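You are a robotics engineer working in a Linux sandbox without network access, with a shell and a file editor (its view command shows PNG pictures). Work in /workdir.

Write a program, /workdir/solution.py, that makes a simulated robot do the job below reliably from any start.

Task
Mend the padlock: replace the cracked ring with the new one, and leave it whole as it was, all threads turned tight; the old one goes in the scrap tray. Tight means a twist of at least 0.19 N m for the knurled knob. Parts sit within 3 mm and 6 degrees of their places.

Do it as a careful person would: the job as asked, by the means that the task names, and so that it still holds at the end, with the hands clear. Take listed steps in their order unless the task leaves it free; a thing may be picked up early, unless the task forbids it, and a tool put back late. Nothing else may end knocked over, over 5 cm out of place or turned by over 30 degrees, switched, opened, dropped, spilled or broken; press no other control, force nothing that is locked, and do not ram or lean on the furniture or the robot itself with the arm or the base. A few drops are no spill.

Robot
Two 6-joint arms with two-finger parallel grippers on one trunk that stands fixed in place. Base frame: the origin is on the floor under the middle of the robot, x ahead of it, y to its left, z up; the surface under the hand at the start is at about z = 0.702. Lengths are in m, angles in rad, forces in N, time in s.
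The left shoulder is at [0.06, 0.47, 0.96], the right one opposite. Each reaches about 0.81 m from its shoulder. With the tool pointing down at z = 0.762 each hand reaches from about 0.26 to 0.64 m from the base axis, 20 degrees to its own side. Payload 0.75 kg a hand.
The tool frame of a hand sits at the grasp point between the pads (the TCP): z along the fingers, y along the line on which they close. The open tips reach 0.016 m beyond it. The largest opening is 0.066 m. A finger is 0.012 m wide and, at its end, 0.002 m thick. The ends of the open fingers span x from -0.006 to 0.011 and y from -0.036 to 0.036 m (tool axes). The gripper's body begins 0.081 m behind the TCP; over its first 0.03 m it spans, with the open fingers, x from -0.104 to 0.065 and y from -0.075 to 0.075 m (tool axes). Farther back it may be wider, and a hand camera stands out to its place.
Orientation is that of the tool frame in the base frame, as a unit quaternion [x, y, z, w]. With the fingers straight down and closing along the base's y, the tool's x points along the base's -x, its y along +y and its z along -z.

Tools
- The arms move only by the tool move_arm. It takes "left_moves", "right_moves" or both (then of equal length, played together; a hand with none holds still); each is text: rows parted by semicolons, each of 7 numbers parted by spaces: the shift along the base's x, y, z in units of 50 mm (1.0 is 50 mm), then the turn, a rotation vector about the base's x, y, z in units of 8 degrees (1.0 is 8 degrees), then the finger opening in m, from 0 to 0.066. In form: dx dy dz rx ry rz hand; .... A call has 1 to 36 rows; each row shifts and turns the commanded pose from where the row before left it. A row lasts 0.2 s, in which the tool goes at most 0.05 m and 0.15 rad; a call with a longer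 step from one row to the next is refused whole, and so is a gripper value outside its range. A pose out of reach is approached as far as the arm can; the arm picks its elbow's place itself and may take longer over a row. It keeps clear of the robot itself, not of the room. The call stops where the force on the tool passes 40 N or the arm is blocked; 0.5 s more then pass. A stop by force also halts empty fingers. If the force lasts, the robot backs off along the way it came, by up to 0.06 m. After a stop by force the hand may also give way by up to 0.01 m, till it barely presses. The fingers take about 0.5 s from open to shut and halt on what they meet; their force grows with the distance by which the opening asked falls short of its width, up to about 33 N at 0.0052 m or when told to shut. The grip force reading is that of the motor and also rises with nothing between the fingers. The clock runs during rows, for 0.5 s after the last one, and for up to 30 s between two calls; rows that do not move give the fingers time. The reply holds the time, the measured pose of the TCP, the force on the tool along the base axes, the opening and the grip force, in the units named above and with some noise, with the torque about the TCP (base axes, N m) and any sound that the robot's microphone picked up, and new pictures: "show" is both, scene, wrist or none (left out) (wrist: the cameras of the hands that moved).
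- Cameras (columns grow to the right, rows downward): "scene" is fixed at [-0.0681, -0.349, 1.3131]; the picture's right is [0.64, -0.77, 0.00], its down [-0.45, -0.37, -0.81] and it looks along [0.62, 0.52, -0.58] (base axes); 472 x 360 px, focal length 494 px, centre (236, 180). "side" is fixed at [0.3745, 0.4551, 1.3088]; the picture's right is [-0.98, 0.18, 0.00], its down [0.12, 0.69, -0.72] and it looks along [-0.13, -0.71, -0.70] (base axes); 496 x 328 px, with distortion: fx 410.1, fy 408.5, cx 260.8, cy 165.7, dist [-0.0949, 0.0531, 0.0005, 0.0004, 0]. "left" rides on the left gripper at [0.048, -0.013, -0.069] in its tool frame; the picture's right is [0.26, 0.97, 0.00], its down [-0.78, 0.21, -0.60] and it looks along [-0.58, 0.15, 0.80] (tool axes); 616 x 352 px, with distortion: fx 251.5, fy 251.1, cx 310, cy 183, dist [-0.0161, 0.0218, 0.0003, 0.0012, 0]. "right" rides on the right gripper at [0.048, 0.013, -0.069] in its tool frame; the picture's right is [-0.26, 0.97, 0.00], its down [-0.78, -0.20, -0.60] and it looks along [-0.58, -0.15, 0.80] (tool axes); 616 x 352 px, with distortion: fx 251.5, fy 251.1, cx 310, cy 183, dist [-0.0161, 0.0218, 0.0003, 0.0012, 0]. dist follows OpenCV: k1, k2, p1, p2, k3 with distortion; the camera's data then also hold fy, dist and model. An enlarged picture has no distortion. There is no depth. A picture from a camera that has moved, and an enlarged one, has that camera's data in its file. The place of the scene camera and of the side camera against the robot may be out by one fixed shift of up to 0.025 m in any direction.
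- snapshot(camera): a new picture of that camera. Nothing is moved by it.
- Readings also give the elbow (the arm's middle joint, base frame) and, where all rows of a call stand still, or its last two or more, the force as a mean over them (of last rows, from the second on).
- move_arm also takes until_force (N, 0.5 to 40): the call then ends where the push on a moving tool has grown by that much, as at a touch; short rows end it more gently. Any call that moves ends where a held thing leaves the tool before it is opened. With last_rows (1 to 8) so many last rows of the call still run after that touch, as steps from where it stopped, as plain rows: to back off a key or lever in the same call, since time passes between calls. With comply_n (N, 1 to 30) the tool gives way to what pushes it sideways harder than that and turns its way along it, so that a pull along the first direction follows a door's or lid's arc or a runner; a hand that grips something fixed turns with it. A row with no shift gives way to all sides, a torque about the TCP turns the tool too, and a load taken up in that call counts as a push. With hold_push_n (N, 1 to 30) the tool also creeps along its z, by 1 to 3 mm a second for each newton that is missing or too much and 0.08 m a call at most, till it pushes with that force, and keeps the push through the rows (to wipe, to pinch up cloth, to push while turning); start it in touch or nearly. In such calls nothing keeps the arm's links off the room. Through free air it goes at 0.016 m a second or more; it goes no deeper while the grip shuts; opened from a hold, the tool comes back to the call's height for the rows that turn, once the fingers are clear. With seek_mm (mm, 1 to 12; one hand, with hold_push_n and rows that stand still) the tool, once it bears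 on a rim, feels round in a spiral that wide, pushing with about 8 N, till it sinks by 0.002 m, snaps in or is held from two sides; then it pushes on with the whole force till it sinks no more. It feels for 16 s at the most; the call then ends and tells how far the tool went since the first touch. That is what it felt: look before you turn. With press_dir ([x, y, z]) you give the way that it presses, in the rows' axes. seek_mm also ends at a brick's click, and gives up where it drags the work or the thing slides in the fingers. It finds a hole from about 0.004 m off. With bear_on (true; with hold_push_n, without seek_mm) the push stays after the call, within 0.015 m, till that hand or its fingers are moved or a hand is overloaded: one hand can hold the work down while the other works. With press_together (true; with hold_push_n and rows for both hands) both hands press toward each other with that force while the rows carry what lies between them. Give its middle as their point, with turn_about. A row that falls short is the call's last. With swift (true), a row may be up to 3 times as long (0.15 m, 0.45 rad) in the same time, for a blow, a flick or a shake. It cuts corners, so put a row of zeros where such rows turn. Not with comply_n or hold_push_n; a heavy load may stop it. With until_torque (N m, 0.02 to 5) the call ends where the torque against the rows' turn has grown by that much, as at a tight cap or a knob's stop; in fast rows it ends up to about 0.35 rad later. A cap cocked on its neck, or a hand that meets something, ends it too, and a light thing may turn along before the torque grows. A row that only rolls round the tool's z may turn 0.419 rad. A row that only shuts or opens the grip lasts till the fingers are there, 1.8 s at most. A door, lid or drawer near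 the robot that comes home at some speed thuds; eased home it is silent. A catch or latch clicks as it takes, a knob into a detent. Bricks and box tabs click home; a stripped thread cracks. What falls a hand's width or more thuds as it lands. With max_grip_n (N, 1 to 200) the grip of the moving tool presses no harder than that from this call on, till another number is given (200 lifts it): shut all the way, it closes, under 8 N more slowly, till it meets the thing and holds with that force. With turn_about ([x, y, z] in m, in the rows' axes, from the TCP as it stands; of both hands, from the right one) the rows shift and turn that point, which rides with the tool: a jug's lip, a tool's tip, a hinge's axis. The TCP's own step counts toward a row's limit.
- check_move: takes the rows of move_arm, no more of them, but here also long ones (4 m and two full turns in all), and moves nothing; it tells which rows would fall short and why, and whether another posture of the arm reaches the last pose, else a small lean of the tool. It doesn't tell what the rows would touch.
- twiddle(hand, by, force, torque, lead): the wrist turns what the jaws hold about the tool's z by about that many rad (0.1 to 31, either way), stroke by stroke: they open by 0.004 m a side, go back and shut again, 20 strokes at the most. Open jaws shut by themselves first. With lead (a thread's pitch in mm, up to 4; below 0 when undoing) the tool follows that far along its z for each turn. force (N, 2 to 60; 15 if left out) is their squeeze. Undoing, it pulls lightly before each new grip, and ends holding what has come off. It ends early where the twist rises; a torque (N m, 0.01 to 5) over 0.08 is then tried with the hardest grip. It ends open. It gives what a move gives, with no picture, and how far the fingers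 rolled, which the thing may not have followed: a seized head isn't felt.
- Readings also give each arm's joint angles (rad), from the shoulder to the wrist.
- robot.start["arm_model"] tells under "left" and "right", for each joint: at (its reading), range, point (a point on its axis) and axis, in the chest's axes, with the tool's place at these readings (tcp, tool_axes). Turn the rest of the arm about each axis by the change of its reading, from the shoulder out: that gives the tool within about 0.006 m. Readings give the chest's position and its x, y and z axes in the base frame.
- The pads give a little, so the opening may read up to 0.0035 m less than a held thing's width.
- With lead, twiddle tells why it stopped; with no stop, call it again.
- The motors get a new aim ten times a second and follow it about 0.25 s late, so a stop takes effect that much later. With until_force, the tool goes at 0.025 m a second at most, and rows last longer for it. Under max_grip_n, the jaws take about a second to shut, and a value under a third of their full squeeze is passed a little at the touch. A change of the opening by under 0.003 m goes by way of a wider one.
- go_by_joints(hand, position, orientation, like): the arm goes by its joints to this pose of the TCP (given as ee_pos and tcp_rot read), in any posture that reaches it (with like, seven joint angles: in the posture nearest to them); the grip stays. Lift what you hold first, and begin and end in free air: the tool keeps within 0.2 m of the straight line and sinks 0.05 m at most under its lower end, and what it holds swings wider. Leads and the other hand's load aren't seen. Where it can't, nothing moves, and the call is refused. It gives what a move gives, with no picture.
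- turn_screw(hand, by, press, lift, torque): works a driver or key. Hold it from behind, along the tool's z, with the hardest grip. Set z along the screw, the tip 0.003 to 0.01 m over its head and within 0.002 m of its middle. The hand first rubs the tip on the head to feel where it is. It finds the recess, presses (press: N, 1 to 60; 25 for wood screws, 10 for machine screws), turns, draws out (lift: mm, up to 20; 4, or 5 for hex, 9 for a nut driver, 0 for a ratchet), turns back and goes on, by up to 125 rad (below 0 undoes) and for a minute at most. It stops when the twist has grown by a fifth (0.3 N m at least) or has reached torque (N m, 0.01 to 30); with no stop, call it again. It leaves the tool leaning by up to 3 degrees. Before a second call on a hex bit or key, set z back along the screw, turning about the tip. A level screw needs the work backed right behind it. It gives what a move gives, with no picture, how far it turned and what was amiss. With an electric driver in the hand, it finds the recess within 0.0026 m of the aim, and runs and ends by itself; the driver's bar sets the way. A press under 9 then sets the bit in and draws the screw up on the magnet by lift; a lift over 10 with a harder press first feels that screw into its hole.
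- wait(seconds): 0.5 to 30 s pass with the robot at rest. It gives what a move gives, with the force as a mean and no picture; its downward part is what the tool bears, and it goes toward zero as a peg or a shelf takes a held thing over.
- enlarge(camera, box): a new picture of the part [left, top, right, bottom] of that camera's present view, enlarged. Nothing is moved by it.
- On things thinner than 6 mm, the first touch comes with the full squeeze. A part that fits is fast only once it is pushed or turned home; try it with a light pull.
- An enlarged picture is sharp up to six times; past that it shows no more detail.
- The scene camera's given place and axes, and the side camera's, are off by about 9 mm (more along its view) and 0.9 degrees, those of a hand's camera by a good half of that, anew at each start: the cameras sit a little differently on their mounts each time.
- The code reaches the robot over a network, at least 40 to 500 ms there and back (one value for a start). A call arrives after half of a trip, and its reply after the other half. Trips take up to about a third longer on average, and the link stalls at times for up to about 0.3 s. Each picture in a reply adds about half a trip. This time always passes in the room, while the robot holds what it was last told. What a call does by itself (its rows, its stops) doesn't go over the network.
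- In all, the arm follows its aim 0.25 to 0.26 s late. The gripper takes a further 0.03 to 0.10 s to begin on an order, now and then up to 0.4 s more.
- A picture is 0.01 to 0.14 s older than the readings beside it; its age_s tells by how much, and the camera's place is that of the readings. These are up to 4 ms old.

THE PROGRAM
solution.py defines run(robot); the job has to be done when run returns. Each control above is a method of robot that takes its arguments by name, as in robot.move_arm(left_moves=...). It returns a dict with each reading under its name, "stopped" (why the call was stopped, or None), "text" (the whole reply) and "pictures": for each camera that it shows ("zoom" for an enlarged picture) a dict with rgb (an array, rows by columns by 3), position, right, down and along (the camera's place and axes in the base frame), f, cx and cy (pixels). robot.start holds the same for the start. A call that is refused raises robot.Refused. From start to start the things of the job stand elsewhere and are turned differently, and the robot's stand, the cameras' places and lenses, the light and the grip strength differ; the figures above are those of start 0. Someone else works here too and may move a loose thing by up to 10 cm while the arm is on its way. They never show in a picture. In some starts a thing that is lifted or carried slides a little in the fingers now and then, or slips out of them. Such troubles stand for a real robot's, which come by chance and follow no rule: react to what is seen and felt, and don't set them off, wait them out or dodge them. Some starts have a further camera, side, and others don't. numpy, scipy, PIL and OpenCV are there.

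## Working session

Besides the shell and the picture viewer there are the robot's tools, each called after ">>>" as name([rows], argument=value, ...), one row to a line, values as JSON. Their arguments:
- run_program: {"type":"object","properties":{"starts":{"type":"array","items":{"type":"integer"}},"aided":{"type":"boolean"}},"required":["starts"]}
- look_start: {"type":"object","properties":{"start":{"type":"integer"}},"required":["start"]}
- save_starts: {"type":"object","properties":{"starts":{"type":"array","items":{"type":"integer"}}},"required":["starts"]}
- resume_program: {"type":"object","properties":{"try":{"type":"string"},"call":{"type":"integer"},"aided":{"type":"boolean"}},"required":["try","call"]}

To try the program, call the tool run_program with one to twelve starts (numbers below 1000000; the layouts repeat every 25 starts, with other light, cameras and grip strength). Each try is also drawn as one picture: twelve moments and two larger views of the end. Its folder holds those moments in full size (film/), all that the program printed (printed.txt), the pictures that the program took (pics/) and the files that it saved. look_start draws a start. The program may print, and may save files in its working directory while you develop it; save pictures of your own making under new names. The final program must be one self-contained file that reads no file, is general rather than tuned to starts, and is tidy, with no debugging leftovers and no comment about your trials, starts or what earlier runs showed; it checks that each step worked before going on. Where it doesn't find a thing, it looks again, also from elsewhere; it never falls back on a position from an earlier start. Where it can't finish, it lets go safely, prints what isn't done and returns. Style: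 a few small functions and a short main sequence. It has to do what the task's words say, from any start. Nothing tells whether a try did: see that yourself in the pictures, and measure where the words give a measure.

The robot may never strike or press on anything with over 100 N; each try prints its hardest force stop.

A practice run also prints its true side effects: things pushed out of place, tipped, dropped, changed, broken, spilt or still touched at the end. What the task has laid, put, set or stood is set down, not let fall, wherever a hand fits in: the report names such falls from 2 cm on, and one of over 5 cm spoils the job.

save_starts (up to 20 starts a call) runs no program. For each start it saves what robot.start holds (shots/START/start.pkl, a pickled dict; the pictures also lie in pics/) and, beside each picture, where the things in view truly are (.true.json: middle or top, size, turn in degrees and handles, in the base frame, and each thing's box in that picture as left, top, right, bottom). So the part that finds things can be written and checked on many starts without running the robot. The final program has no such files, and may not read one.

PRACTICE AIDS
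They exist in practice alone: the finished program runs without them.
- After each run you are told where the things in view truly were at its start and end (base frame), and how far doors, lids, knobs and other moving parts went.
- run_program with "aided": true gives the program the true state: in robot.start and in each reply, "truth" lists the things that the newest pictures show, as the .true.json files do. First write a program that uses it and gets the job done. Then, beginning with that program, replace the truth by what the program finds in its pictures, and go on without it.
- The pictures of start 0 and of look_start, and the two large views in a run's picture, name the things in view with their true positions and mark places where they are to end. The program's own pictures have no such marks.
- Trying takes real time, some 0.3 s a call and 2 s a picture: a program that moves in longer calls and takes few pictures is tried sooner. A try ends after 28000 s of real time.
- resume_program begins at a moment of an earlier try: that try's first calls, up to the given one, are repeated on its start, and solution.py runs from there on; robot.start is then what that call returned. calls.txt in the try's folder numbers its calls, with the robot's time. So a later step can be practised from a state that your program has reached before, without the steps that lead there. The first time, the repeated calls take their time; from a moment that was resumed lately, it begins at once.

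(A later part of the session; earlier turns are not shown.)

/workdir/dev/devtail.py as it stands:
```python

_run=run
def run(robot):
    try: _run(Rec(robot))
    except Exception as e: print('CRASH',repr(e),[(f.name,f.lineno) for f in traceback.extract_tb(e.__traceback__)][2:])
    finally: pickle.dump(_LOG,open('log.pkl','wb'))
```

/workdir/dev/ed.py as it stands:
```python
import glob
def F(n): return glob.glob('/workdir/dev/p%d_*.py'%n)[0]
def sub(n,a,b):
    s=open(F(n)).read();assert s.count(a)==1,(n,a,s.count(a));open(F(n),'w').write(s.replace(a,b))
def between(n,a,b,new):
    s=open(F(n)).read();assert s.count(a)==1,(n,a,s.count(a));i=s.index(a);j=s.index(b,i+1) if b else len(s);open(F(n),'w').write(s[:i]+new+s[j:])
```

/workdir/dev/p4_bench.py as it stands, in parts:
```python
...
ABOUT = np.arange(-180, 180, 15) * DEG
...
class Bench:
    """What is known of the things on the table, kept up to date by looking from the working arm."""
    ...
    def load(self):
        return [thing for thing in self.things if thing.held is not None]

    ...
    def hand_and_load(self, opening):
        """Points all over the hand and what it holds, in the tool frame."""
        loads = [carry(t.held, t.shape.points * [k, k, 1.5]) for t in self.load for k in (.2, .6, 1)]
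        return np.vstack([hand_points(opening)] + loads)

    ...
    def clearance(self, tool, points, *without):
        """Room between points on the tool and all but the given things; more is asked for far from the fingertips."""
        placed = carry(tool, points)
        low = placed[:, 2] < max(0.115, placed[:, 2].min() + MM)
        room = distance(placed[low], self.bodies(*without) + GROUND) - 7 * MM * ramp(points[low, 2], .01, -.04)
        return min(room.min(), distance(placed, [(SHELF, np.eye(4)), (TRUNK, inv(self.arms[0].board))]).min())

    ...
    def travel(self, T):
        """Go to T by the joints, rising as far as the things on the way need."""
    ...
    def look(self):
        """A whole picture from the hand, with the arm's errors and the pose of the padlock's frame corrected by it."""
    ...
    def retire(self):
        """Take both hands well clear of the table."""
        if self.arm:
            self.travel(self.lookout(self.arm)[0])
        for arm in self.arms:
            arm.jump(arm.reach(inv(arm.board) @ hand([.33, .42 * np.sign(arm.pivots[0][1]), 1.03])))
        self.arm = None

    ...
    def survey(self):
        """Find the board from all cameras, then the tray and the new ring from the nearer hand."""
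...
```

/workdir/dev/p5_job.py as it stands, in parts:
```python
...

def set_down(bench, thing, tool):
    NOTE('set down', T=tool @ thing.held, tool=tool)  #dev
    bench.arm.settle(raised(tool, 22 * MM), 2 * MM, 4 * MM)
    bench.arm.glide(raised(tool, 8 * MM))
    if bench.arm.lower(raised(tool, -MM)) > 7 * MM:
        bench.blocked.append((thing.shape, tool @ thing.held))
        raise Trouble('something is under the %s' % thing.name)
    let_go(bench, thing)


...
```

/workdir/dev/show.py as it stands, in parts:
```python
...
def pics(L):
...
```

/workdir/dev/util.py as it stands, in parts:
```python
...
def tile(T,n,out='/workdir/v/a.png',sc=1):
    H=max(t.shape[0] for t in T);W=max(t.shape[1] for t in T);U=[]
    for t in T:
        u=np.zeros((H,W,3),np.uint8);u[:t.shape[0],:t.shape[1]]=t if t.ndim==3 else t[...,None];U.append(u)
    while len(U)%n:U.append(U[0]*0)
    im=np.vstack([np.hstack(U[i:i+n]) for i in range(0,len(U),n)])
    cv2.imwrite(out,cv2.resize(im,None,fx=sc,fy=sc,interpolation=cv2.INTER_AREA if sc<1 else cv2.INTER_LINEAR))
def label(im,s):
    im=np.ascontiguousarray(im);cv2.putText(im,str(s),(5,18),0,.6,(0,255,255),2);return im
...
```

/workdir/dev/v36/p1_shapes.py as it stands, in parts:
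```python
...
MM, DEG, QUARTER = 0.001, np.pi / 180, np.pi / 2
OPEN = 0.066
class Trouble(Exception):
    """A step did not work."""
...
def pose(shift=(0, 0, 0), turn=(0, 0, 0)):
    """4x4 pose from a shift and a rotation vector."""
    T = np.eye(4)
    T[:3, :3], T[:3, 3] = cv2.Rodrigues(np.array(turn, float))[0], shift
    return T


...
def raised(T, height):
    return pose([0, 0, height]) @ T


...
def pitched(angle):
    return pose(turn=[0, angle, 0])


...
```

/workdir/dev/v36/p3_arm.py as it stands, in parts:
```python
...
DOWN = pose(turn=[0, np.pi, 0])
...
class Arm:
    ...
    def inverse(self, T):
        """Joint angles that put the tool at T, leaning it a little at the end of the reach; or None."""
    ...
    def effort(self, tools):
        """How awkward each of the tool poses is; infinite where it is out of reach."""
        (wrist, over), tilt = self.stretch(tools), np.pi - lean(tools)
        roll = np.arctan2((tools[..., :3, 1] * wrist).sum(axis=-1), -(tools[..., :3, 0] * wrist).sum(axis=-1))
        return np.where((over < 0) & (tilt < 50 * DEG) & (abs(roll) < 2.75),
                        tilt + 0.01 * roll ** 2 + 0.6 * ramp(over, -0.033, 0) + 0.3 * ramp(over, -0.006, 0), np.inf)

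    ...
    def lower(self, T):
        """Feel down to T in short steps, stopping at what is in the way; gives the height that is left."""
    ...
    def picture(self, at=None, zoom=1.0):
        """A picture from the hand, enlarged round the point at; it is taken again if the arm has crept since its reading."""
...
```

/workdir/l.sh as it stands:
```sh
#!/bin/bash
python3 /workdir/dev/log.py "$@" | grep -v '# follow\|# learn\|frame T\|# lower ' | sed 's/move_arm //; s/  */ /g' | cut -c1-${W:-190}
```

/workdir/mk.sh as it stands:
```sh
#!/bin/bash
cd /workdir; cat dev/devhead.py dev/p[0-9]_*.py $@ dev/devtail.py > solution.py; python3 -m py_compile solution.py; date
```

```bash
cd /workdir && W=170 ./l.sh 038.202 | grep -v -E "loosen|twists" | sed -n '/set down/,$p' | head -60; W=150 ./l.sh 038.213 | grep -E "STEP|TROUBLE|end plate" | head -30
```

```text
133 # set down T=[ 10. -80. 11.1] yaw -106.9 tilt 0.3 tool=[ 11.6 -80.2 21.9] yaw 180.0 tilt 180.0
133 # settle miss=[ -0.5 -2.1 -13.5][-0.3 -0.2 -0.1]
134 # settle miss=[ 0.8 -2.1 0. ][-0.4 -0.5 -0.1]
135 # settle miss=[0.3 0.4 0. ][ 0.2 -0.3 0.1]
138 # lowered miss=[-1.9 1.5 -9. ][0.5 0.2 0.1]
138 # TROUBLE why=something is under the knob
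138 # STEP step=set_aside thing=knob
143 # set down T=[50. 80. 11.1] yaw -106.9 tilt 0.3 tool=[51.6 79.8 21.9] yaw 180.0 tilt 180.0
143 # settle miss=[ 0. 2.4 -15.8][-0.1 0.2 0.4]
144 # settle miss=[ 0.1 2.1 -0. ][0. 0.5 0.4]
145 # settle miss=[ 1.2 -0.5 -0. ][-0.6 0.2 -0.1]
147 # lowered miss=[-0.3 1. -9.2][-0.2 0.4 -0.3]
147 # TROUBLE why=something is under the knob
147 # STEP step=set_aside thing=knob
152 # set down T=[ -40. -100. 11.1] yaw -106.9 tilt 0.3 tool=[ -38.4 -100.2 21.9] yaw 180.0 tilt 180.0
152 # settle miss=[ -0.2 -2. -14.6][-0.1 -0.1 -0.2]
153 # settle miss=[-0.5 -1.9 0. ][-0.2 -0.2 -0.3]
156 # lowered miss=[-2.6 1.5 -8.8][0.6 0. 0.1]
156 # TROUBLE why=something is under the knob
156 # STEP step=set_aside thing=knob
161 # set down T=[-50. 110. 11.1] yaw -106.9 tilt 0.3 tool=[-48.4 109.8 21.9] yaw 180.0 tilt 180.0
161 # settle miss=[ -2.9 3. -19.2][0.5 0.5 0. ]
162 # settle miss=[-0.9 1.7 -0. ][0.3 0.4 0.1]
164 # lowered miss=[-0.7 1.2 -9.1][0.2 0.2 0. ]
164 # TROUBLE why=something is under the knob
164 # STEP step=set_aside thing=knob
169 # set down T=[ 0. 130. 11.1] yaw -106.9 tilt 0.3 tool=[ 1.6 129.8 21.9] yaw 180.0 tilt 180.0
169 # settle miss=[ 0.9 -0.1 -15.6][0.1 0. 0.5]
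170 # settle miss=[-0.7 -0.1 -0. ][-0. 0.1 0.1]
172 # lowered miss=[-0.5 -0. -9.1][0. 0.1 0. ]
172 # TROUBLE why=something is under the knob
172 # STEP step=set_aside thing=knob
177 # set down T=[ 50. 130. 11.1] yaw -106.9 tilt 0.3 tool=[ 51.6 129.8 21.9] yaw 180.0 tilt 180.0
177 # settle miss=[ 1.4 0.4 -14.7][-0.2 -0.3 -0. ]
178 # settle miss=[1.2 0.4 0. ][-0.1 -0.3 -0. ]
180 # lowered miss=[-0.9 1.3 -9.3][ 0.1 0.3 -0.2]
180 # TROUBLE why=something is under the knob
180 # STEP step=set_aside thing=knob
185 # set down T=[-60. 70. 11.1] yaw -106.9 tilt 0.3 tool=[-58.4 69.8 21.9] yaw 180.0 tilt 180.0
185 # settle miss=[ -3.1 0.3 -17.3][ 0.2 0.3 -0.3]
186 # settle miss=[-1.8 0. -0. ][ 0.2 0.4 -0.1]
188 # lowered miss=[ 0.3 -0.4 -9.2][ 0.1 -0.1 -0.1]
188 # TROUBLE why=something is under the knob
188 # STEP step=set_aside thing=knob
196 # TROUBLE why=DROPPED knob at [-40. -41. 78.]
196 # STEP step=set_aside thing=knob
210 # inspect thing=knob share=0.6608 T=[-41.8 -40.9 33. ] yaw 89.4 tilt 0.0
210 # STEP step=set_aside thing=end plate
214 # inspect thing=end plate step=[-0.1 0.1 0.4][0. 0. 1.] share=0.8864 T=[18.9 0.1 65.4] yaw 1.0 tilt 0.0
214 # pick T=[18.9 0.1 65.4] yaw 1.0 tilt 0.0 tool=[22.4 0.2 79.4] yaw -179.0 tilt 180.0
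214 # settle miss=[ 0.5 0.3 -25.4][ 0. -0.1 1.2]
215 # settle miss=[0. 0.2 0. ][-0.1 0. 0.2]
215 # settle miss=[ 0. 0.2 -10.6][-0.1 0. 0.2]
216 # settle miss=[ 0.9 -0.7 0. ][-0.4 -0.4 0.1]
217 # closed miss=[ 0.1 -0.3 1.2][-0.3 -0.2 -0.3] opening=0.0356
218 # pull step=[-0.9 0.2 12.4][0.1 0.3 0. ] pull=2
219 399.4 l [0.447, 0.1522, 0.8329] F [-0.5, -0.1, 0.4] M [-0.02, 0.04, -0.03] g 0.0 25.5 j3 1.34 j6 0.76 stopped in row 7 (left hand): the held thing left the tool; the 
219 # TROUBLE why=stopped in row 7 (left hand): the held thing left the tool; the commanded pose is now the measured one
219 # STEP step=set_aside thing=end plate
236 # inspect thing=end plate share=0.851 T=[24. -1.9 77.7] yaw 1.7 tilt 16.8
0 # STEP step=survey thing=
37 # STEP step=set_aside thing=knob
131 # STEP step=set_aside thing=knob
131 # STEP step=set_aside thing=end plate
135 # inspect thing=end plate step=[-0.5 0.4 0.6][ 0. -0. 0.7] share=0.8779 T=[18.5 0.4 65.6] yaw 0.7 tilt 0.0
143 # inspect thing=end plate step=[0.1 0.1 0.2][-0.1 -0.2 0.3] share=0.8366 T=[ 18.9 1.2 114. ] yaw 0.9 tilt 0.5
148 # TROUBLE why=DROPPED end plate at [ 33. 14. 117.]
148 # STEP step=set_aside thing=end plate
162 # inspect thing=end plate share=0.1815 T=[26.7 19. 49.3] yaw 91.0 tilt 63.5
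181 # inspect thing=end plate share=0.8143 T=[37.6 61.5 4. ] yaw 0.9 tilt 0.0
181 # STEP step=scrap thing=cracked ring
206 # STEP step=scrap thing=cracked ring
206 # STEP step=fit_on thing=new ring
238 # STEP step=fit_on thing=new ring
238 # STEP step=fit_on thing=end plate
249 # TROUBLE why=DROPPED knob at [-12. 84. 52.]
249 # STEP step=fit_on thing=end plate
257 # inspect thing=end plate step=[-0.2 -0.6 -0.1][ 0.1 -0.1 0.2] share=0.8419 T=[37.3 60.9 3.9] yaw 1.1 tilt 0.1
267 # inspect thing=end plate step=[0.6 0. 1.1][-0.2 0.2 0.1] share=0.8415 T=[38.2 58.6 43.1] yaw 1.4 tilt 0.5
270 # inspect thing=end plate step=[ 0. -0. -0.1][ 0.2 -0.2 0.2] share=0.8661 T=[ 21.1 0.8 100.5] yaw 1.0 tilt 1.9
284 # inspect thing=end plate step=[-0.7 -0.6 -0. ][ 0.1 0.2 -0.1] share=0.8608 T=[18.9 -1. 64.5] yaw 0.5 tilt 0.2
284 # STEP step=fit_on thing=end plate
284 # STEP step=screw_on thing=knob
316 # STEP step=screw_on thing=knob
449 # STEP step=look_over thing=cracked ring
457 # STEP step=withdraw thing=
```

```bash
cd /workdir && W=190 ./l.sh 038.202 112 139 -m | tail -60; cd dev; python3 - <<'E'
from show import *
for n in '038.202','038.213':
    print([p[0] for p in pics(load(n))][:120])
E
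```

```text
112 218.3 l [0.4243, 0.1521, 0.8068] F [-0.5, 0.38, -0.22] M [-0.12, 0.03, -0.06] g 0.0254 32.9 j3 1.46 j6 -2.55 
112 # closed miss=[ 0.7 -0.4 -0.4][-0.2 -0.2 0.1] opening=0.0254
113 220.3 l [0.4243, 0.1516, 0.8069] F [-0.7, 1.4, 0.1] M [0.02, -0.11, -0.08] g 0.0254 33.0 j3 1.46 j6 -2.16 
113 # loosen twist=-0.07829 step=[-0. -0.5 0.1][ 0. -0.1 22.3]
114 223.6 l [0.4253, 0.1527, 0.8078] F [-0.7, 1.8, 5.2] M [0.13, 0.02, -0.1] g 0.0254 33.0 j3 1.45 j6 2.63 
115 224.8 l [0.4252, 0.1529, 0.8079] F [-1.9, 1.7, 0.5] M [-0.14, -0.08, -0.04] g 0.0254 32.6 j3 1.45 j6 2.63 
116 225.9 l [0.4259, 0.1517, 0.8077] F [0.59, -0.61, -0.79] M [0.03, 0.02, 0.01] g 0.0413 0.0 j3 1.45 j6 2.63 
117 227.6 l [0.4246, 0.1523, 0.8369] F [0.7, -0.2, -2.1] M [0.01, -0.03, 0.04] g 0.0413 0.1 j3 1.44 j6 2.63 
118 go_by_joints 228.6 l [0.4253, 0.1522, 0.8372] F [-0.6, 0.8, 0.2] M [0.0, 0.06, -0.05] g 0.0413 0.0 j3 1.44 j6 2.63 
119 232.1 l [0.4255, 0.1519, 0.8376] F [-0.6, 0.4, 0.2] M [-0.01, -0.03, 0.01] g 0.0413 0.0 j3 1.44 j6 -2.54 
121 # inspect thing=knob step=[-0.1 -0.1 -0.5][-0. -0. 0.] share=0.651 T=[-0.7 -0.9 87.8] yaw 0.0 tilt 0.0
121 # settle miss=[-0.4 -0.1 -5.6][-0.1 0.1 -0.6]
122 234.0 l [0.4253, 0.1521, 0.8317] F [-1.9, 0.4, 1.3] M [0.0, 0.0, 0.07] g 0.0413 0.0 j3 1.44 j6 -2.55 
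122 # settle miss=[-0.2 -0.3 0. ][-0.2 -0.2 -0.1]
122 # settle miss=[ -0.2 -0.3 -24.7][-0.2 -0.2 -0.1]
123 235.5 l [0.4272, 0.1513, 0.8091] F [0.6, -0.6, 1.8] M [0.03, 0.0, 0.04] g 0.0413 0.1 j3 1.45 j6 -2.55 
123 # settle miss=[-2.1 0.5 -0. ][-0. 0.2 -0.1]
124 236.6 l [0.4246, 0.152, 0.8089] F [-0.2, 1.5, 0.0] M [-0.05, -0.03, 0.03] g 0.0413 0.0 j3 1.45 j6 -2.55 
124 # settle miss=[ 0.5 -0.3 -0. ][-0.3 -0.4 0.2]
125 237.8 l [0.4242, 0.152, 0.8091] F [-1.19, 0.97, -0.17] M [0.01, -0.07, -0.02] g 0.0254 32.9 j3 1.45 j6 -2.55 
125 # closed miss=[ 0.9 -0.3 -2.1][-0.3 -0.7 0.1] opening=0.0254
126 239.7 l [0.4241, 0.1515, 0.8092] F [0.1, 0.1, 0.4] M [-0.16, 0.06, -0.1] g 0.0254 33.3 j3 1.45 j6 -2.16 
126 # loosen twist=-0.1041 step=[-0.1 -0.5 0.1][ 0.2 -0.2 22.6]
127 243.0 l [0.4254, 0.1528, 0.8098] F [-0.5, 0.4, -0.3] M [0.01, 0.01, -0.02] g 0.0254 32.9 j3 1.45 j6 2.63 
128 244.2 l [0.4248, 0.153, 0.8126] F [-0.1, 1.1, -3.1] M [-0.01, -0.04, 0.01] g 0.0254 32.7 j3 1.44 j6 2.64 
128 # pull step=[-0.6 0.2 2.8][0.2 0.4 0.4] pull=3.1
129 245.3 l [0.4242, 0.1534, 0.8162] F [1.0, -0.8, -2.3] M [0.0, -0.03, 0.01] g 0.0254 32.8 j3 1.44 j6 2.63 
129 # pull step=[-1.2 0.6 6.4][0.2 0.5 0.1] pull=2.3
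130 247.5 l [0.4234, 0.1538, 0.8433] F [0.2, 0.2, -1.4] M [0.0, -0.03, 0.03] g 0.0254 33.0 j3 1.42 j6 2.63 
130 # lifted pull=1.4
131 # inspect thing=knob step=[-0.1 -0.3 -0.1][ 0.1 0.4 -0. ] share=0.5381 T=[ -2.2 0.5 123. ] yaw 0.4 tilt 1.0
131 # held step=[0.8 0.2 1.9][ 0.3 0.3 106.9]
132 go_by_joints 249.0 l [0.4236, 0.1541, 0.8444] F [-1.4, 1.6, -0.8] M [-0.03, -0.01, 0.03] g 0.0254 32.4 j3 1.42 j6 2.63 
133 253.6 l [0.4379, 0.074, 0.7667] F [-3.6, 3.5, 0.2] M [-0.02, -0.03, 0.0] g 0.0254 33.0 j3 1.04 j6 0.86 
133 # set down T=[ 10. -80. 11.1] yaw -106.9 tilt 0.3 tool=[ 11.6 -80.2 21.9] yaw 180.0 tilt 180.0
133 # settle miss=[ -0.5 -2.1 -13.5][-0.3 -0.2 -0.1]
134 254.9 l [0.4366, 0.0741, 0.7509] F [-2.5, 2.9, 1.2] M [0.06, 0.0, 0.02] g 0.0254 32.6 j3 1.04 j6 0.86 
134 # settle miss=[ 0.8 -2.1 0. ][-0.4 -0.5 -0.1]
135 256.1 l [0.4371, 0.0716, 0.7493] F [1.0, -1.6, -0.7] M [0.04, 0.0, 0.07] g 0.0254 33.1 j3 1.04 j6 0.85 
135 # settle miss=[0.3 0.4 0. ][ 0.2 -0.3 0.1]
136 257.4 l [0.4387, 0.0719, 0.7397] F [-0.9, 1.3, 0.9] M [0.01, 0.03, -0.03] g 0.0262 0.3 j3 1.04 j6 0.86 
137 258.5 l [0.439, 0.0711, 0.739] F [-2.1, 3.2, 3.3] M [0.04, -0.09, 0.03] g 0.0257 32.6 j3 1.04 j6 0.85 
138 259.6 l [0.4393, 0.0705, 0.7391] F [-2.5, 3.9, 9.6] M [0.19, 0.1, -0.02] g 0.0257 33.6 j3 1.04 j6 0.85 
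138 # lowered miss=[-1.9 1.5 -9. ][0.5 0.2 0.1]
138 # TROUBLE why=something is under the knob
138 # STEP step=set_aside thing=knob
139 260.8 l [0.4372, 0.0725, 0.7567] F [1.4, -0.5, -2.5] M [-0.05, -0.03, 0.01] g 0.0257 32.9 j3 1.04 j6 0.85 
[1, 2, 3, 4, 10, 13, 16, 19, 22, 25, 28, 29, 32, 33, 36, 37, 41, 52, 62, 73, 74, 85, 96, 97, 109, 120, 121, 131, 203, 206, 210, 213, 214, 226, 227, 230, 231, 235, 236, 239, 240, 246, 247, 250, 251, 259, 260, 263, 264, 278, 279, 283, 284, 287, 288, 291, 292, 299, 300, 303, 304, 318, 319, 327, 328, 332, 333, 336, 337, 340, 343, 346, 349, 350, 353, 354, 357, 358, 361, 362, 365, 366, 369, 370, 373, 374, 377, 378, 381, 382, 385, 386, 389, 390, 394, 395, 398, 399, 403, 404, 407, 408, 416, 419, 422, 425, 428, 431, 434, 435, 443, 444, 447, 448, 456, 457, 461, 462, 465, 466]
[1, 2, 3, 4, 10, 13, 16, 19, 22, 25, 28, 29, 32, 33, 36, 37, 41, 51, 61, 71, 83, 93, 103, 113, 121, 131, 134, 135, 143, 155, 158, 162, 165, 168, 171, 174, 177, 181, 184, 185, 192, 193, 196, 197, 205, 206, 210, 211, 217, 218, 221, 222, 237, 238, 241, 256, 257, 267, 270, 283, 284, 288, 292, 295, 298, 304, 307, 318, 328, 337, 348, 360, 371, 381, 420, 449, 452, 453, 456, 457]
```

```bash
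cd /workdir/dev && cat show.py | head -30; python3 - <<'E'
from show import *
L=load('038.213');c=0;T=[]
for n,k,r in L[1:]:
    if n not in('note','dots','dots0'):
        c+=1
        if c in (135,143,284,270): T.append(label(np.ascontiguousarray(r['pictures']['zoom']['rgb'][...,::-1]),str(c)))
tile(T,2,sc=1.5)
E
```

```text
import sys;sys.path.insert(0,'/workdir/dev')
from util import *
# usage: show.py run [first last] -> v/a.png of pictures with fit dots
def pics(L):
    out=[];c=L[0][1].get('first',0)
    for n,k,r in L:
        if n not in('note','dots','start'): c+=1
        if n!='start':
            for cam,p in (r.get('pictures') or {}).items(): out.append([c,cam,p['rgb'][:,:,::-1].copy()])
        if n=='dots' and out and '-n' not in sys.argv:
            for u,g in zip(k['pixels'],k['good']): cv2.circle(out[-1][2],tuple((u*8).round().astype(int)),5,(0,255,0) if g else (0,0,255),-1,cv2.LINE_AA,3)
    return out
if __name__=='__main__':
    A=[a for a in sys.argv[1:] if a[0]!='-'];L=load(A[0]);P=pics(L)
    if len(A)==3: P=[p for p in P if int(A[1])<=p[0]<=int(A[2])]
    elif len(A)==2: P=[p for p in P if str(p[0]) in A[1].split(',')]
    T=[]
    for c,cam,im in P[:20]:
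        t=np.zeros((360,616,3),np.uint8);t[:im.shape[0],:im.shape[1]]=im[:360,:616];cv2.putText(t,str(c),(5,18),0,.6,(0,255,255),2);T.append(t)
    n=1 if len(T)<2 else 2 if len(T)<5 else 3 if len(T)<16 else 4
    while len(T)%n:T.append(T[0]*0)
    im=np.vstack([np.hstack(T[i:i+n]) for i in range(0,len(T),n)])
    if n==4: im=cv2.resize(im,None,fx=.75,fy=.75,interpolation=cv2.INTER_AREA)
    cv2.imwrite('/workdir/v/a.png',im)
```

View /workdir/v/a.png

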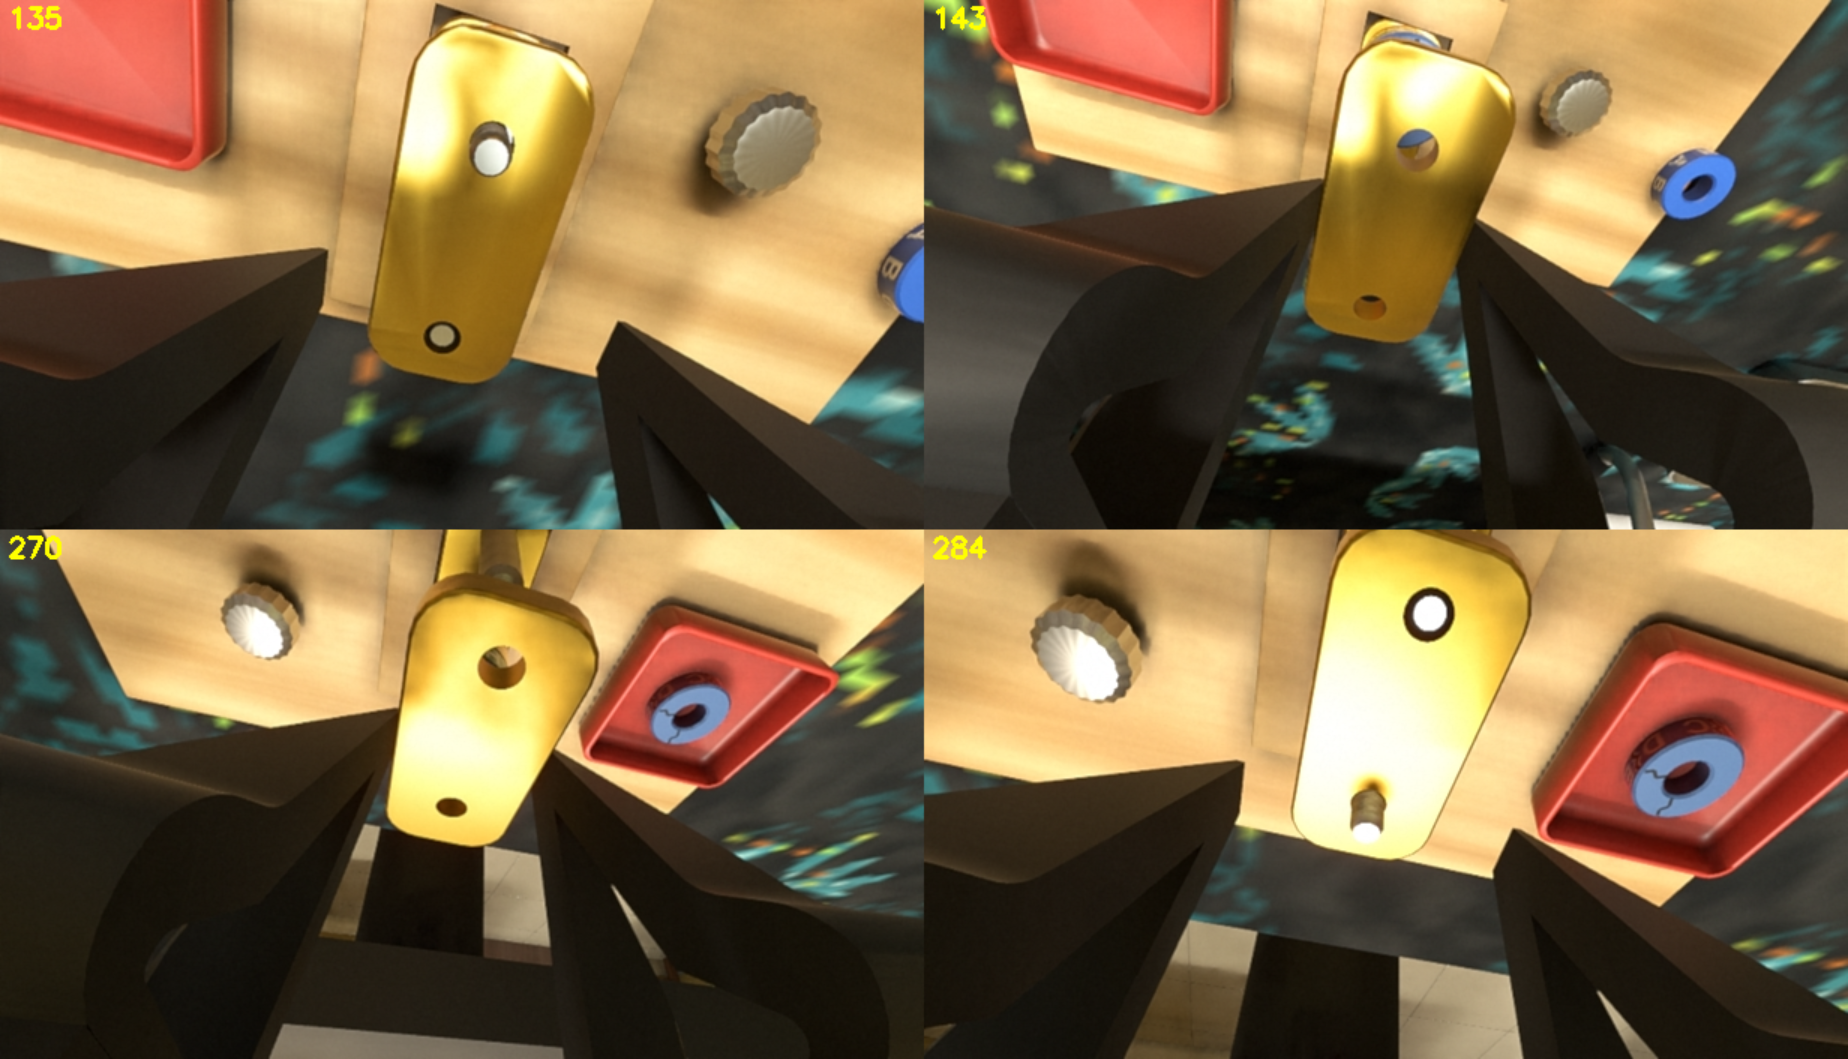

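```bash
cd /workdir && cat > /tmp/e.py <<'E'
exec(open('/workdir/dev/ed.py').read())
sub(5,'''def set_down(bench, thing, tool):
''','''def set_down(bench, thing, tool):
    """Lower the held thing and let it go. If it touches too early, another place is tried; if there too, it has slid in the grip."""
''')
sub(5,'''    if bench.arm.lower(raised(tool, -MM)) > 7 * MM:
        bench.blocked.append((thing.shape, tool @ thing.held))
        raise Trouble('something is under the %s' % thing.name)
''','''    if bench.arm.lower(raised(tool, -MM)) > 7 * MM and not thing.lost:
        bench.blocked.append((thing.shape, tool @ thing.held))
        thing.lost = True
        raise Trouble('the %s touches down too early' % thing.name)
''')
E
python3 /tmp/e.py; cat > dev/x8.py <<'E'
def run(robot):
    b=Bench(robot);b.survey();arm=b.arm
    at=np.array([.019,0,.065])
    for az in (90,-90,150):
        best=None
        for yaw in ABOUT:
            for tilt in np.arange(-48,49,8)*DEG:
                T=pose(at,[0,0,yaw])@pitched(tilt)@DOWN@pose([.03,0,-.06])
                ray=(T@arm.mount)[:3,3]-at;ray/=norm(ray)
                c=norm(ray-[np.cos(az*DEG),np.sin(az*DEG),0])
                if np.isfinite(arm.effort(T)) and (best is None or c<best[0]) and b.clearance(T,b.hand_and_load(OPEN))>.01 and arm.inverse(T) is not None: best=c,T
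        if best:
            b.travel(best[1]);b.look();arm.picture(at+[.015,0,0],4)
    b.retire()
E
./mk.sh dev/x8.py
```

```text
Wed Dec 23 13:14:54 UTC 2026
```

>>> run_program(starts=[213], aided=true)

```text
start 213: the program ran to its end; ended at 121 s after 53 calls; force stops 0; side effects: none; picture: runs/039_start213/film.png
truly, at the start (base frame, m): letter ring middle [0.425, 0.05, 0.73], turned -90.0 degrees; letter ring middle [0.425, 0.05, 0.742], turned -90.0 degrees; letter ring middle [0.425, 0.05, 0.754], turned -90.0 degrees; new ring middle [0.434, 0.215, 0.718], turned 127.0 degrees; end plate middle [0.444, 0.05, 0.777], turned -90.0 degrees; knurled knob middle [0.425, 0.05, 0.792], turned -90.0 degrees; cracked ring middle [0.425, 0.05, 0.766], turned -90.0 degrees; scrap top [0.425, -0.065, 0.716], turned -90.0 degrees; padlock frame middle [0.444, 0.05, 0.751], turned -90.0 degrees; mending board middle [0.425, 0.05, 0.711], turned -90.0 degrees; scrap tray middle [0.425, -0.065, 0.723], turned -90.0 degrees; striped rag middle [0.82, 0.17, 0.956], its own corners [[0.787, 0.352, 0.942], [0.748, 0.044, 0.942], [0.916, 0.057, 0.942], [0.934, 0.244, 0.942]], 60% lying open; short screwdriver middle [0.815, 0.046, 0.951], turned 78.0 degrees
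truly, at the end (base frame, m): letter ring middle [0.425, 0.05, 0.73], turned -90.0 degrees; letter ring middle [0.425, 0.05, 0.742], turned -90.0 degrees; letter ring middle [0.425, 0.05, 0.754], turned -90.0 degrees; new ring middle [0.434, 0.215, 0.718], turned 127.0 degrees; end plate middle [0.444, 0.05, 0.777], turned -90.0 degrees; knurled knob middle [0.425, 0.05, 0.792], turned -90.0 degrees; cracked ring middle [0.425, 0.05, 0.766], turned -90.0 degrees; scrap top [0.425, -0.065, 0.716], turned -90.0 degrees
```

```bash
cd /workdir/dev && python3 - -n <<'E'
from show import *
P=pics(load('039.213'))[-6:]
tile([label(p[2],str(p[0])) for p in P[1::2]],2,sc=1.5)
E
```

```text
(no output)
```

View /workdir/v/a.png

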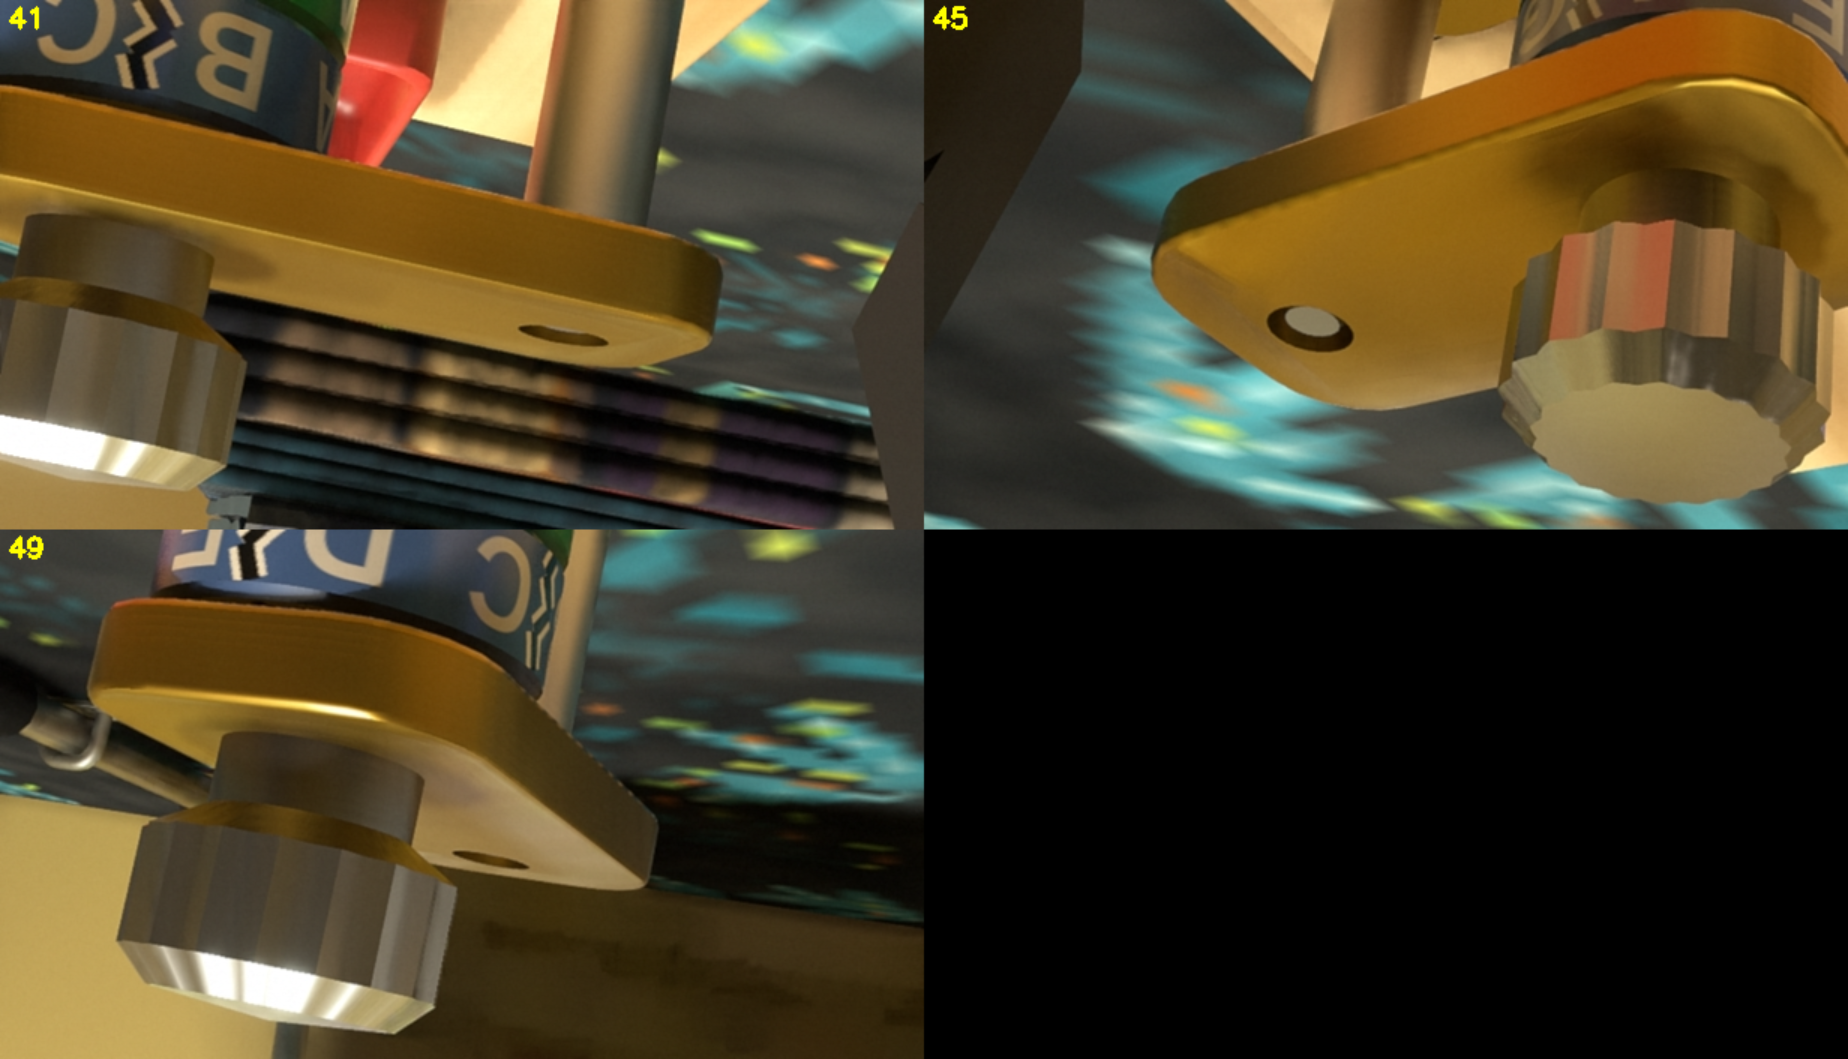

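```bash
cd /workdir && ls runs/038_start213 runs/038_start213/film | head -30; cd dev; cat > t2.py <<'E'
import sys,glob,pickle,os
for d in sorted(sum([glob.glob('/workdir/runs/%03d_*'%int(r)) for r in (27,28,29,32,35,36,38)],[])):
    L=pickle.load(open(d+'/log.pkl','rb'));c=0;out=[];cur=None;prev=1
    for n,k,r in L[1:]:
        if n not in('note','dots','dots0'):
            c+=1
            if n=='move_arm':
                h='left' if 'left_moves' in k else 'right';g=float(k[h+'_moves'].split()[-1])
                if g==0 and r['stopped'] and 'left the' in r['stopped']: out.append('%d:%s OUT'%(c,cur))
                elif g==0 and r[h+'_grip_force']<20: out.append('%d:%s weak'%(c,cur))
        if n=='note' and r['text']=='STEP': cur=k['step']+' '+k['thing']
        if n=='note' and r['text']=='held' and (abs(k['step'][2])>4e-3): out.append('%d:%s held z%.0f'%(c,cur,k['step'][2]*1e3))
    if out: print(os.path.basename(d),out)
E
python3 t2.py
```

```text
runs/038_start213:
calls.txt
film
film.png
log.pkl
pics
printed.txt
solution.py

runs/038_start213/film:
00_0s.png
01_17s.png
02_64s.png
03_94s.png
04_138s.png
05_175s.png
06_247s.png
07_310s.png
08_441s.png
09_550s.png
10_717s.png
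11_768s.png
027_start100 ['135:set_aside end plate OUT', '274:screw_on knob OUT', '328:screw_on knob held z4']
027_start101 ['389:screw_on knob OUT', '409:screw_on knob held z4']
027_start111 ['210:fit_on new ring held z7']
028_start114 ['191:fit_on new ring OUT']
028_start119 ['181:fit_on new ring OUT']
028_start122 ['259:fit_on end plate OUT']
029_start124 ['217:fit_on end plate OUT', '238:screw_on knob OUT']
029_start133 ['264:fit_on end plate OUT']
029_start136 ['187:fit_on new ring held z7']
029_start147 ['345:screw_on knob OUT', '364:screw_on knob OUT', '377:screw_on knob OUT', '391:screw_on knob OUT', '450:screw_on knob OUT']
029_start148 ['184:fit_on new ring held z6']
032_start129 ['124:set_aside end plate OUT']
032_start130 ['205:fit_on end plate OUT', '264:screw_on knob OUT']
032_start137 ['110:set_aside knob weak', '124:set_aside end plate OUT']
035_start151 ['148:set_aside end plate OUT']
035_start158 ['238:fit_on end plate held z5']
035_start161 ['196:fit_on new ring held z5']
035_start170 ['225:fit_on end plate held z4', '228:fit_on end plate held z5']
036_start175 ['241:fit_on end plate OUT']
036_start183 ['292:fit_on end plate held z5']
036_start193 ['321:fit_on new ring held z4']
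036_start196 ['165:set_aside end plate OUT']
038_start200 ['173:set_aside end plate held z4', '195:scrap cracked ring weak']
038_start202 ['136:set_aside knob weak', '219:set_aside end plate OUT', '757:screw_on knob OUT']
038_start209 ['197:scrap cracked ring weak']
038_start210 ['192:scrap cracked ring weak']
038_start214 ['189:scrap cracked ring OUT']
```

```bash
cd /workdir/dev && cat > t3.py <<'E'
import sys;sys.argv.append('-n')
from show import *
T=[]
for n in '038.202 038.213 038.200 038.205 038.215 027.100 028.122 029.124 029.133 032.129 032.130 032.137 035.151 036.196 038.214'.split():
    L=load(n);last=None;best=None
    for m,k,r in L[1:]:
        if r.get('pictures'): last=list(r['pictures'].values())[0]['rgb']
        if m=='note' and r['text']=='inspect' and k['thing']=='end plate' and k['T'][2,3]<.01 and 'step' in k: best=last
    if best is not None: T.append(label(best[...,::-1].copy(),n))
tile(T,3,sc=1)
E
python3 t3.py
```

```text
(no output)
```

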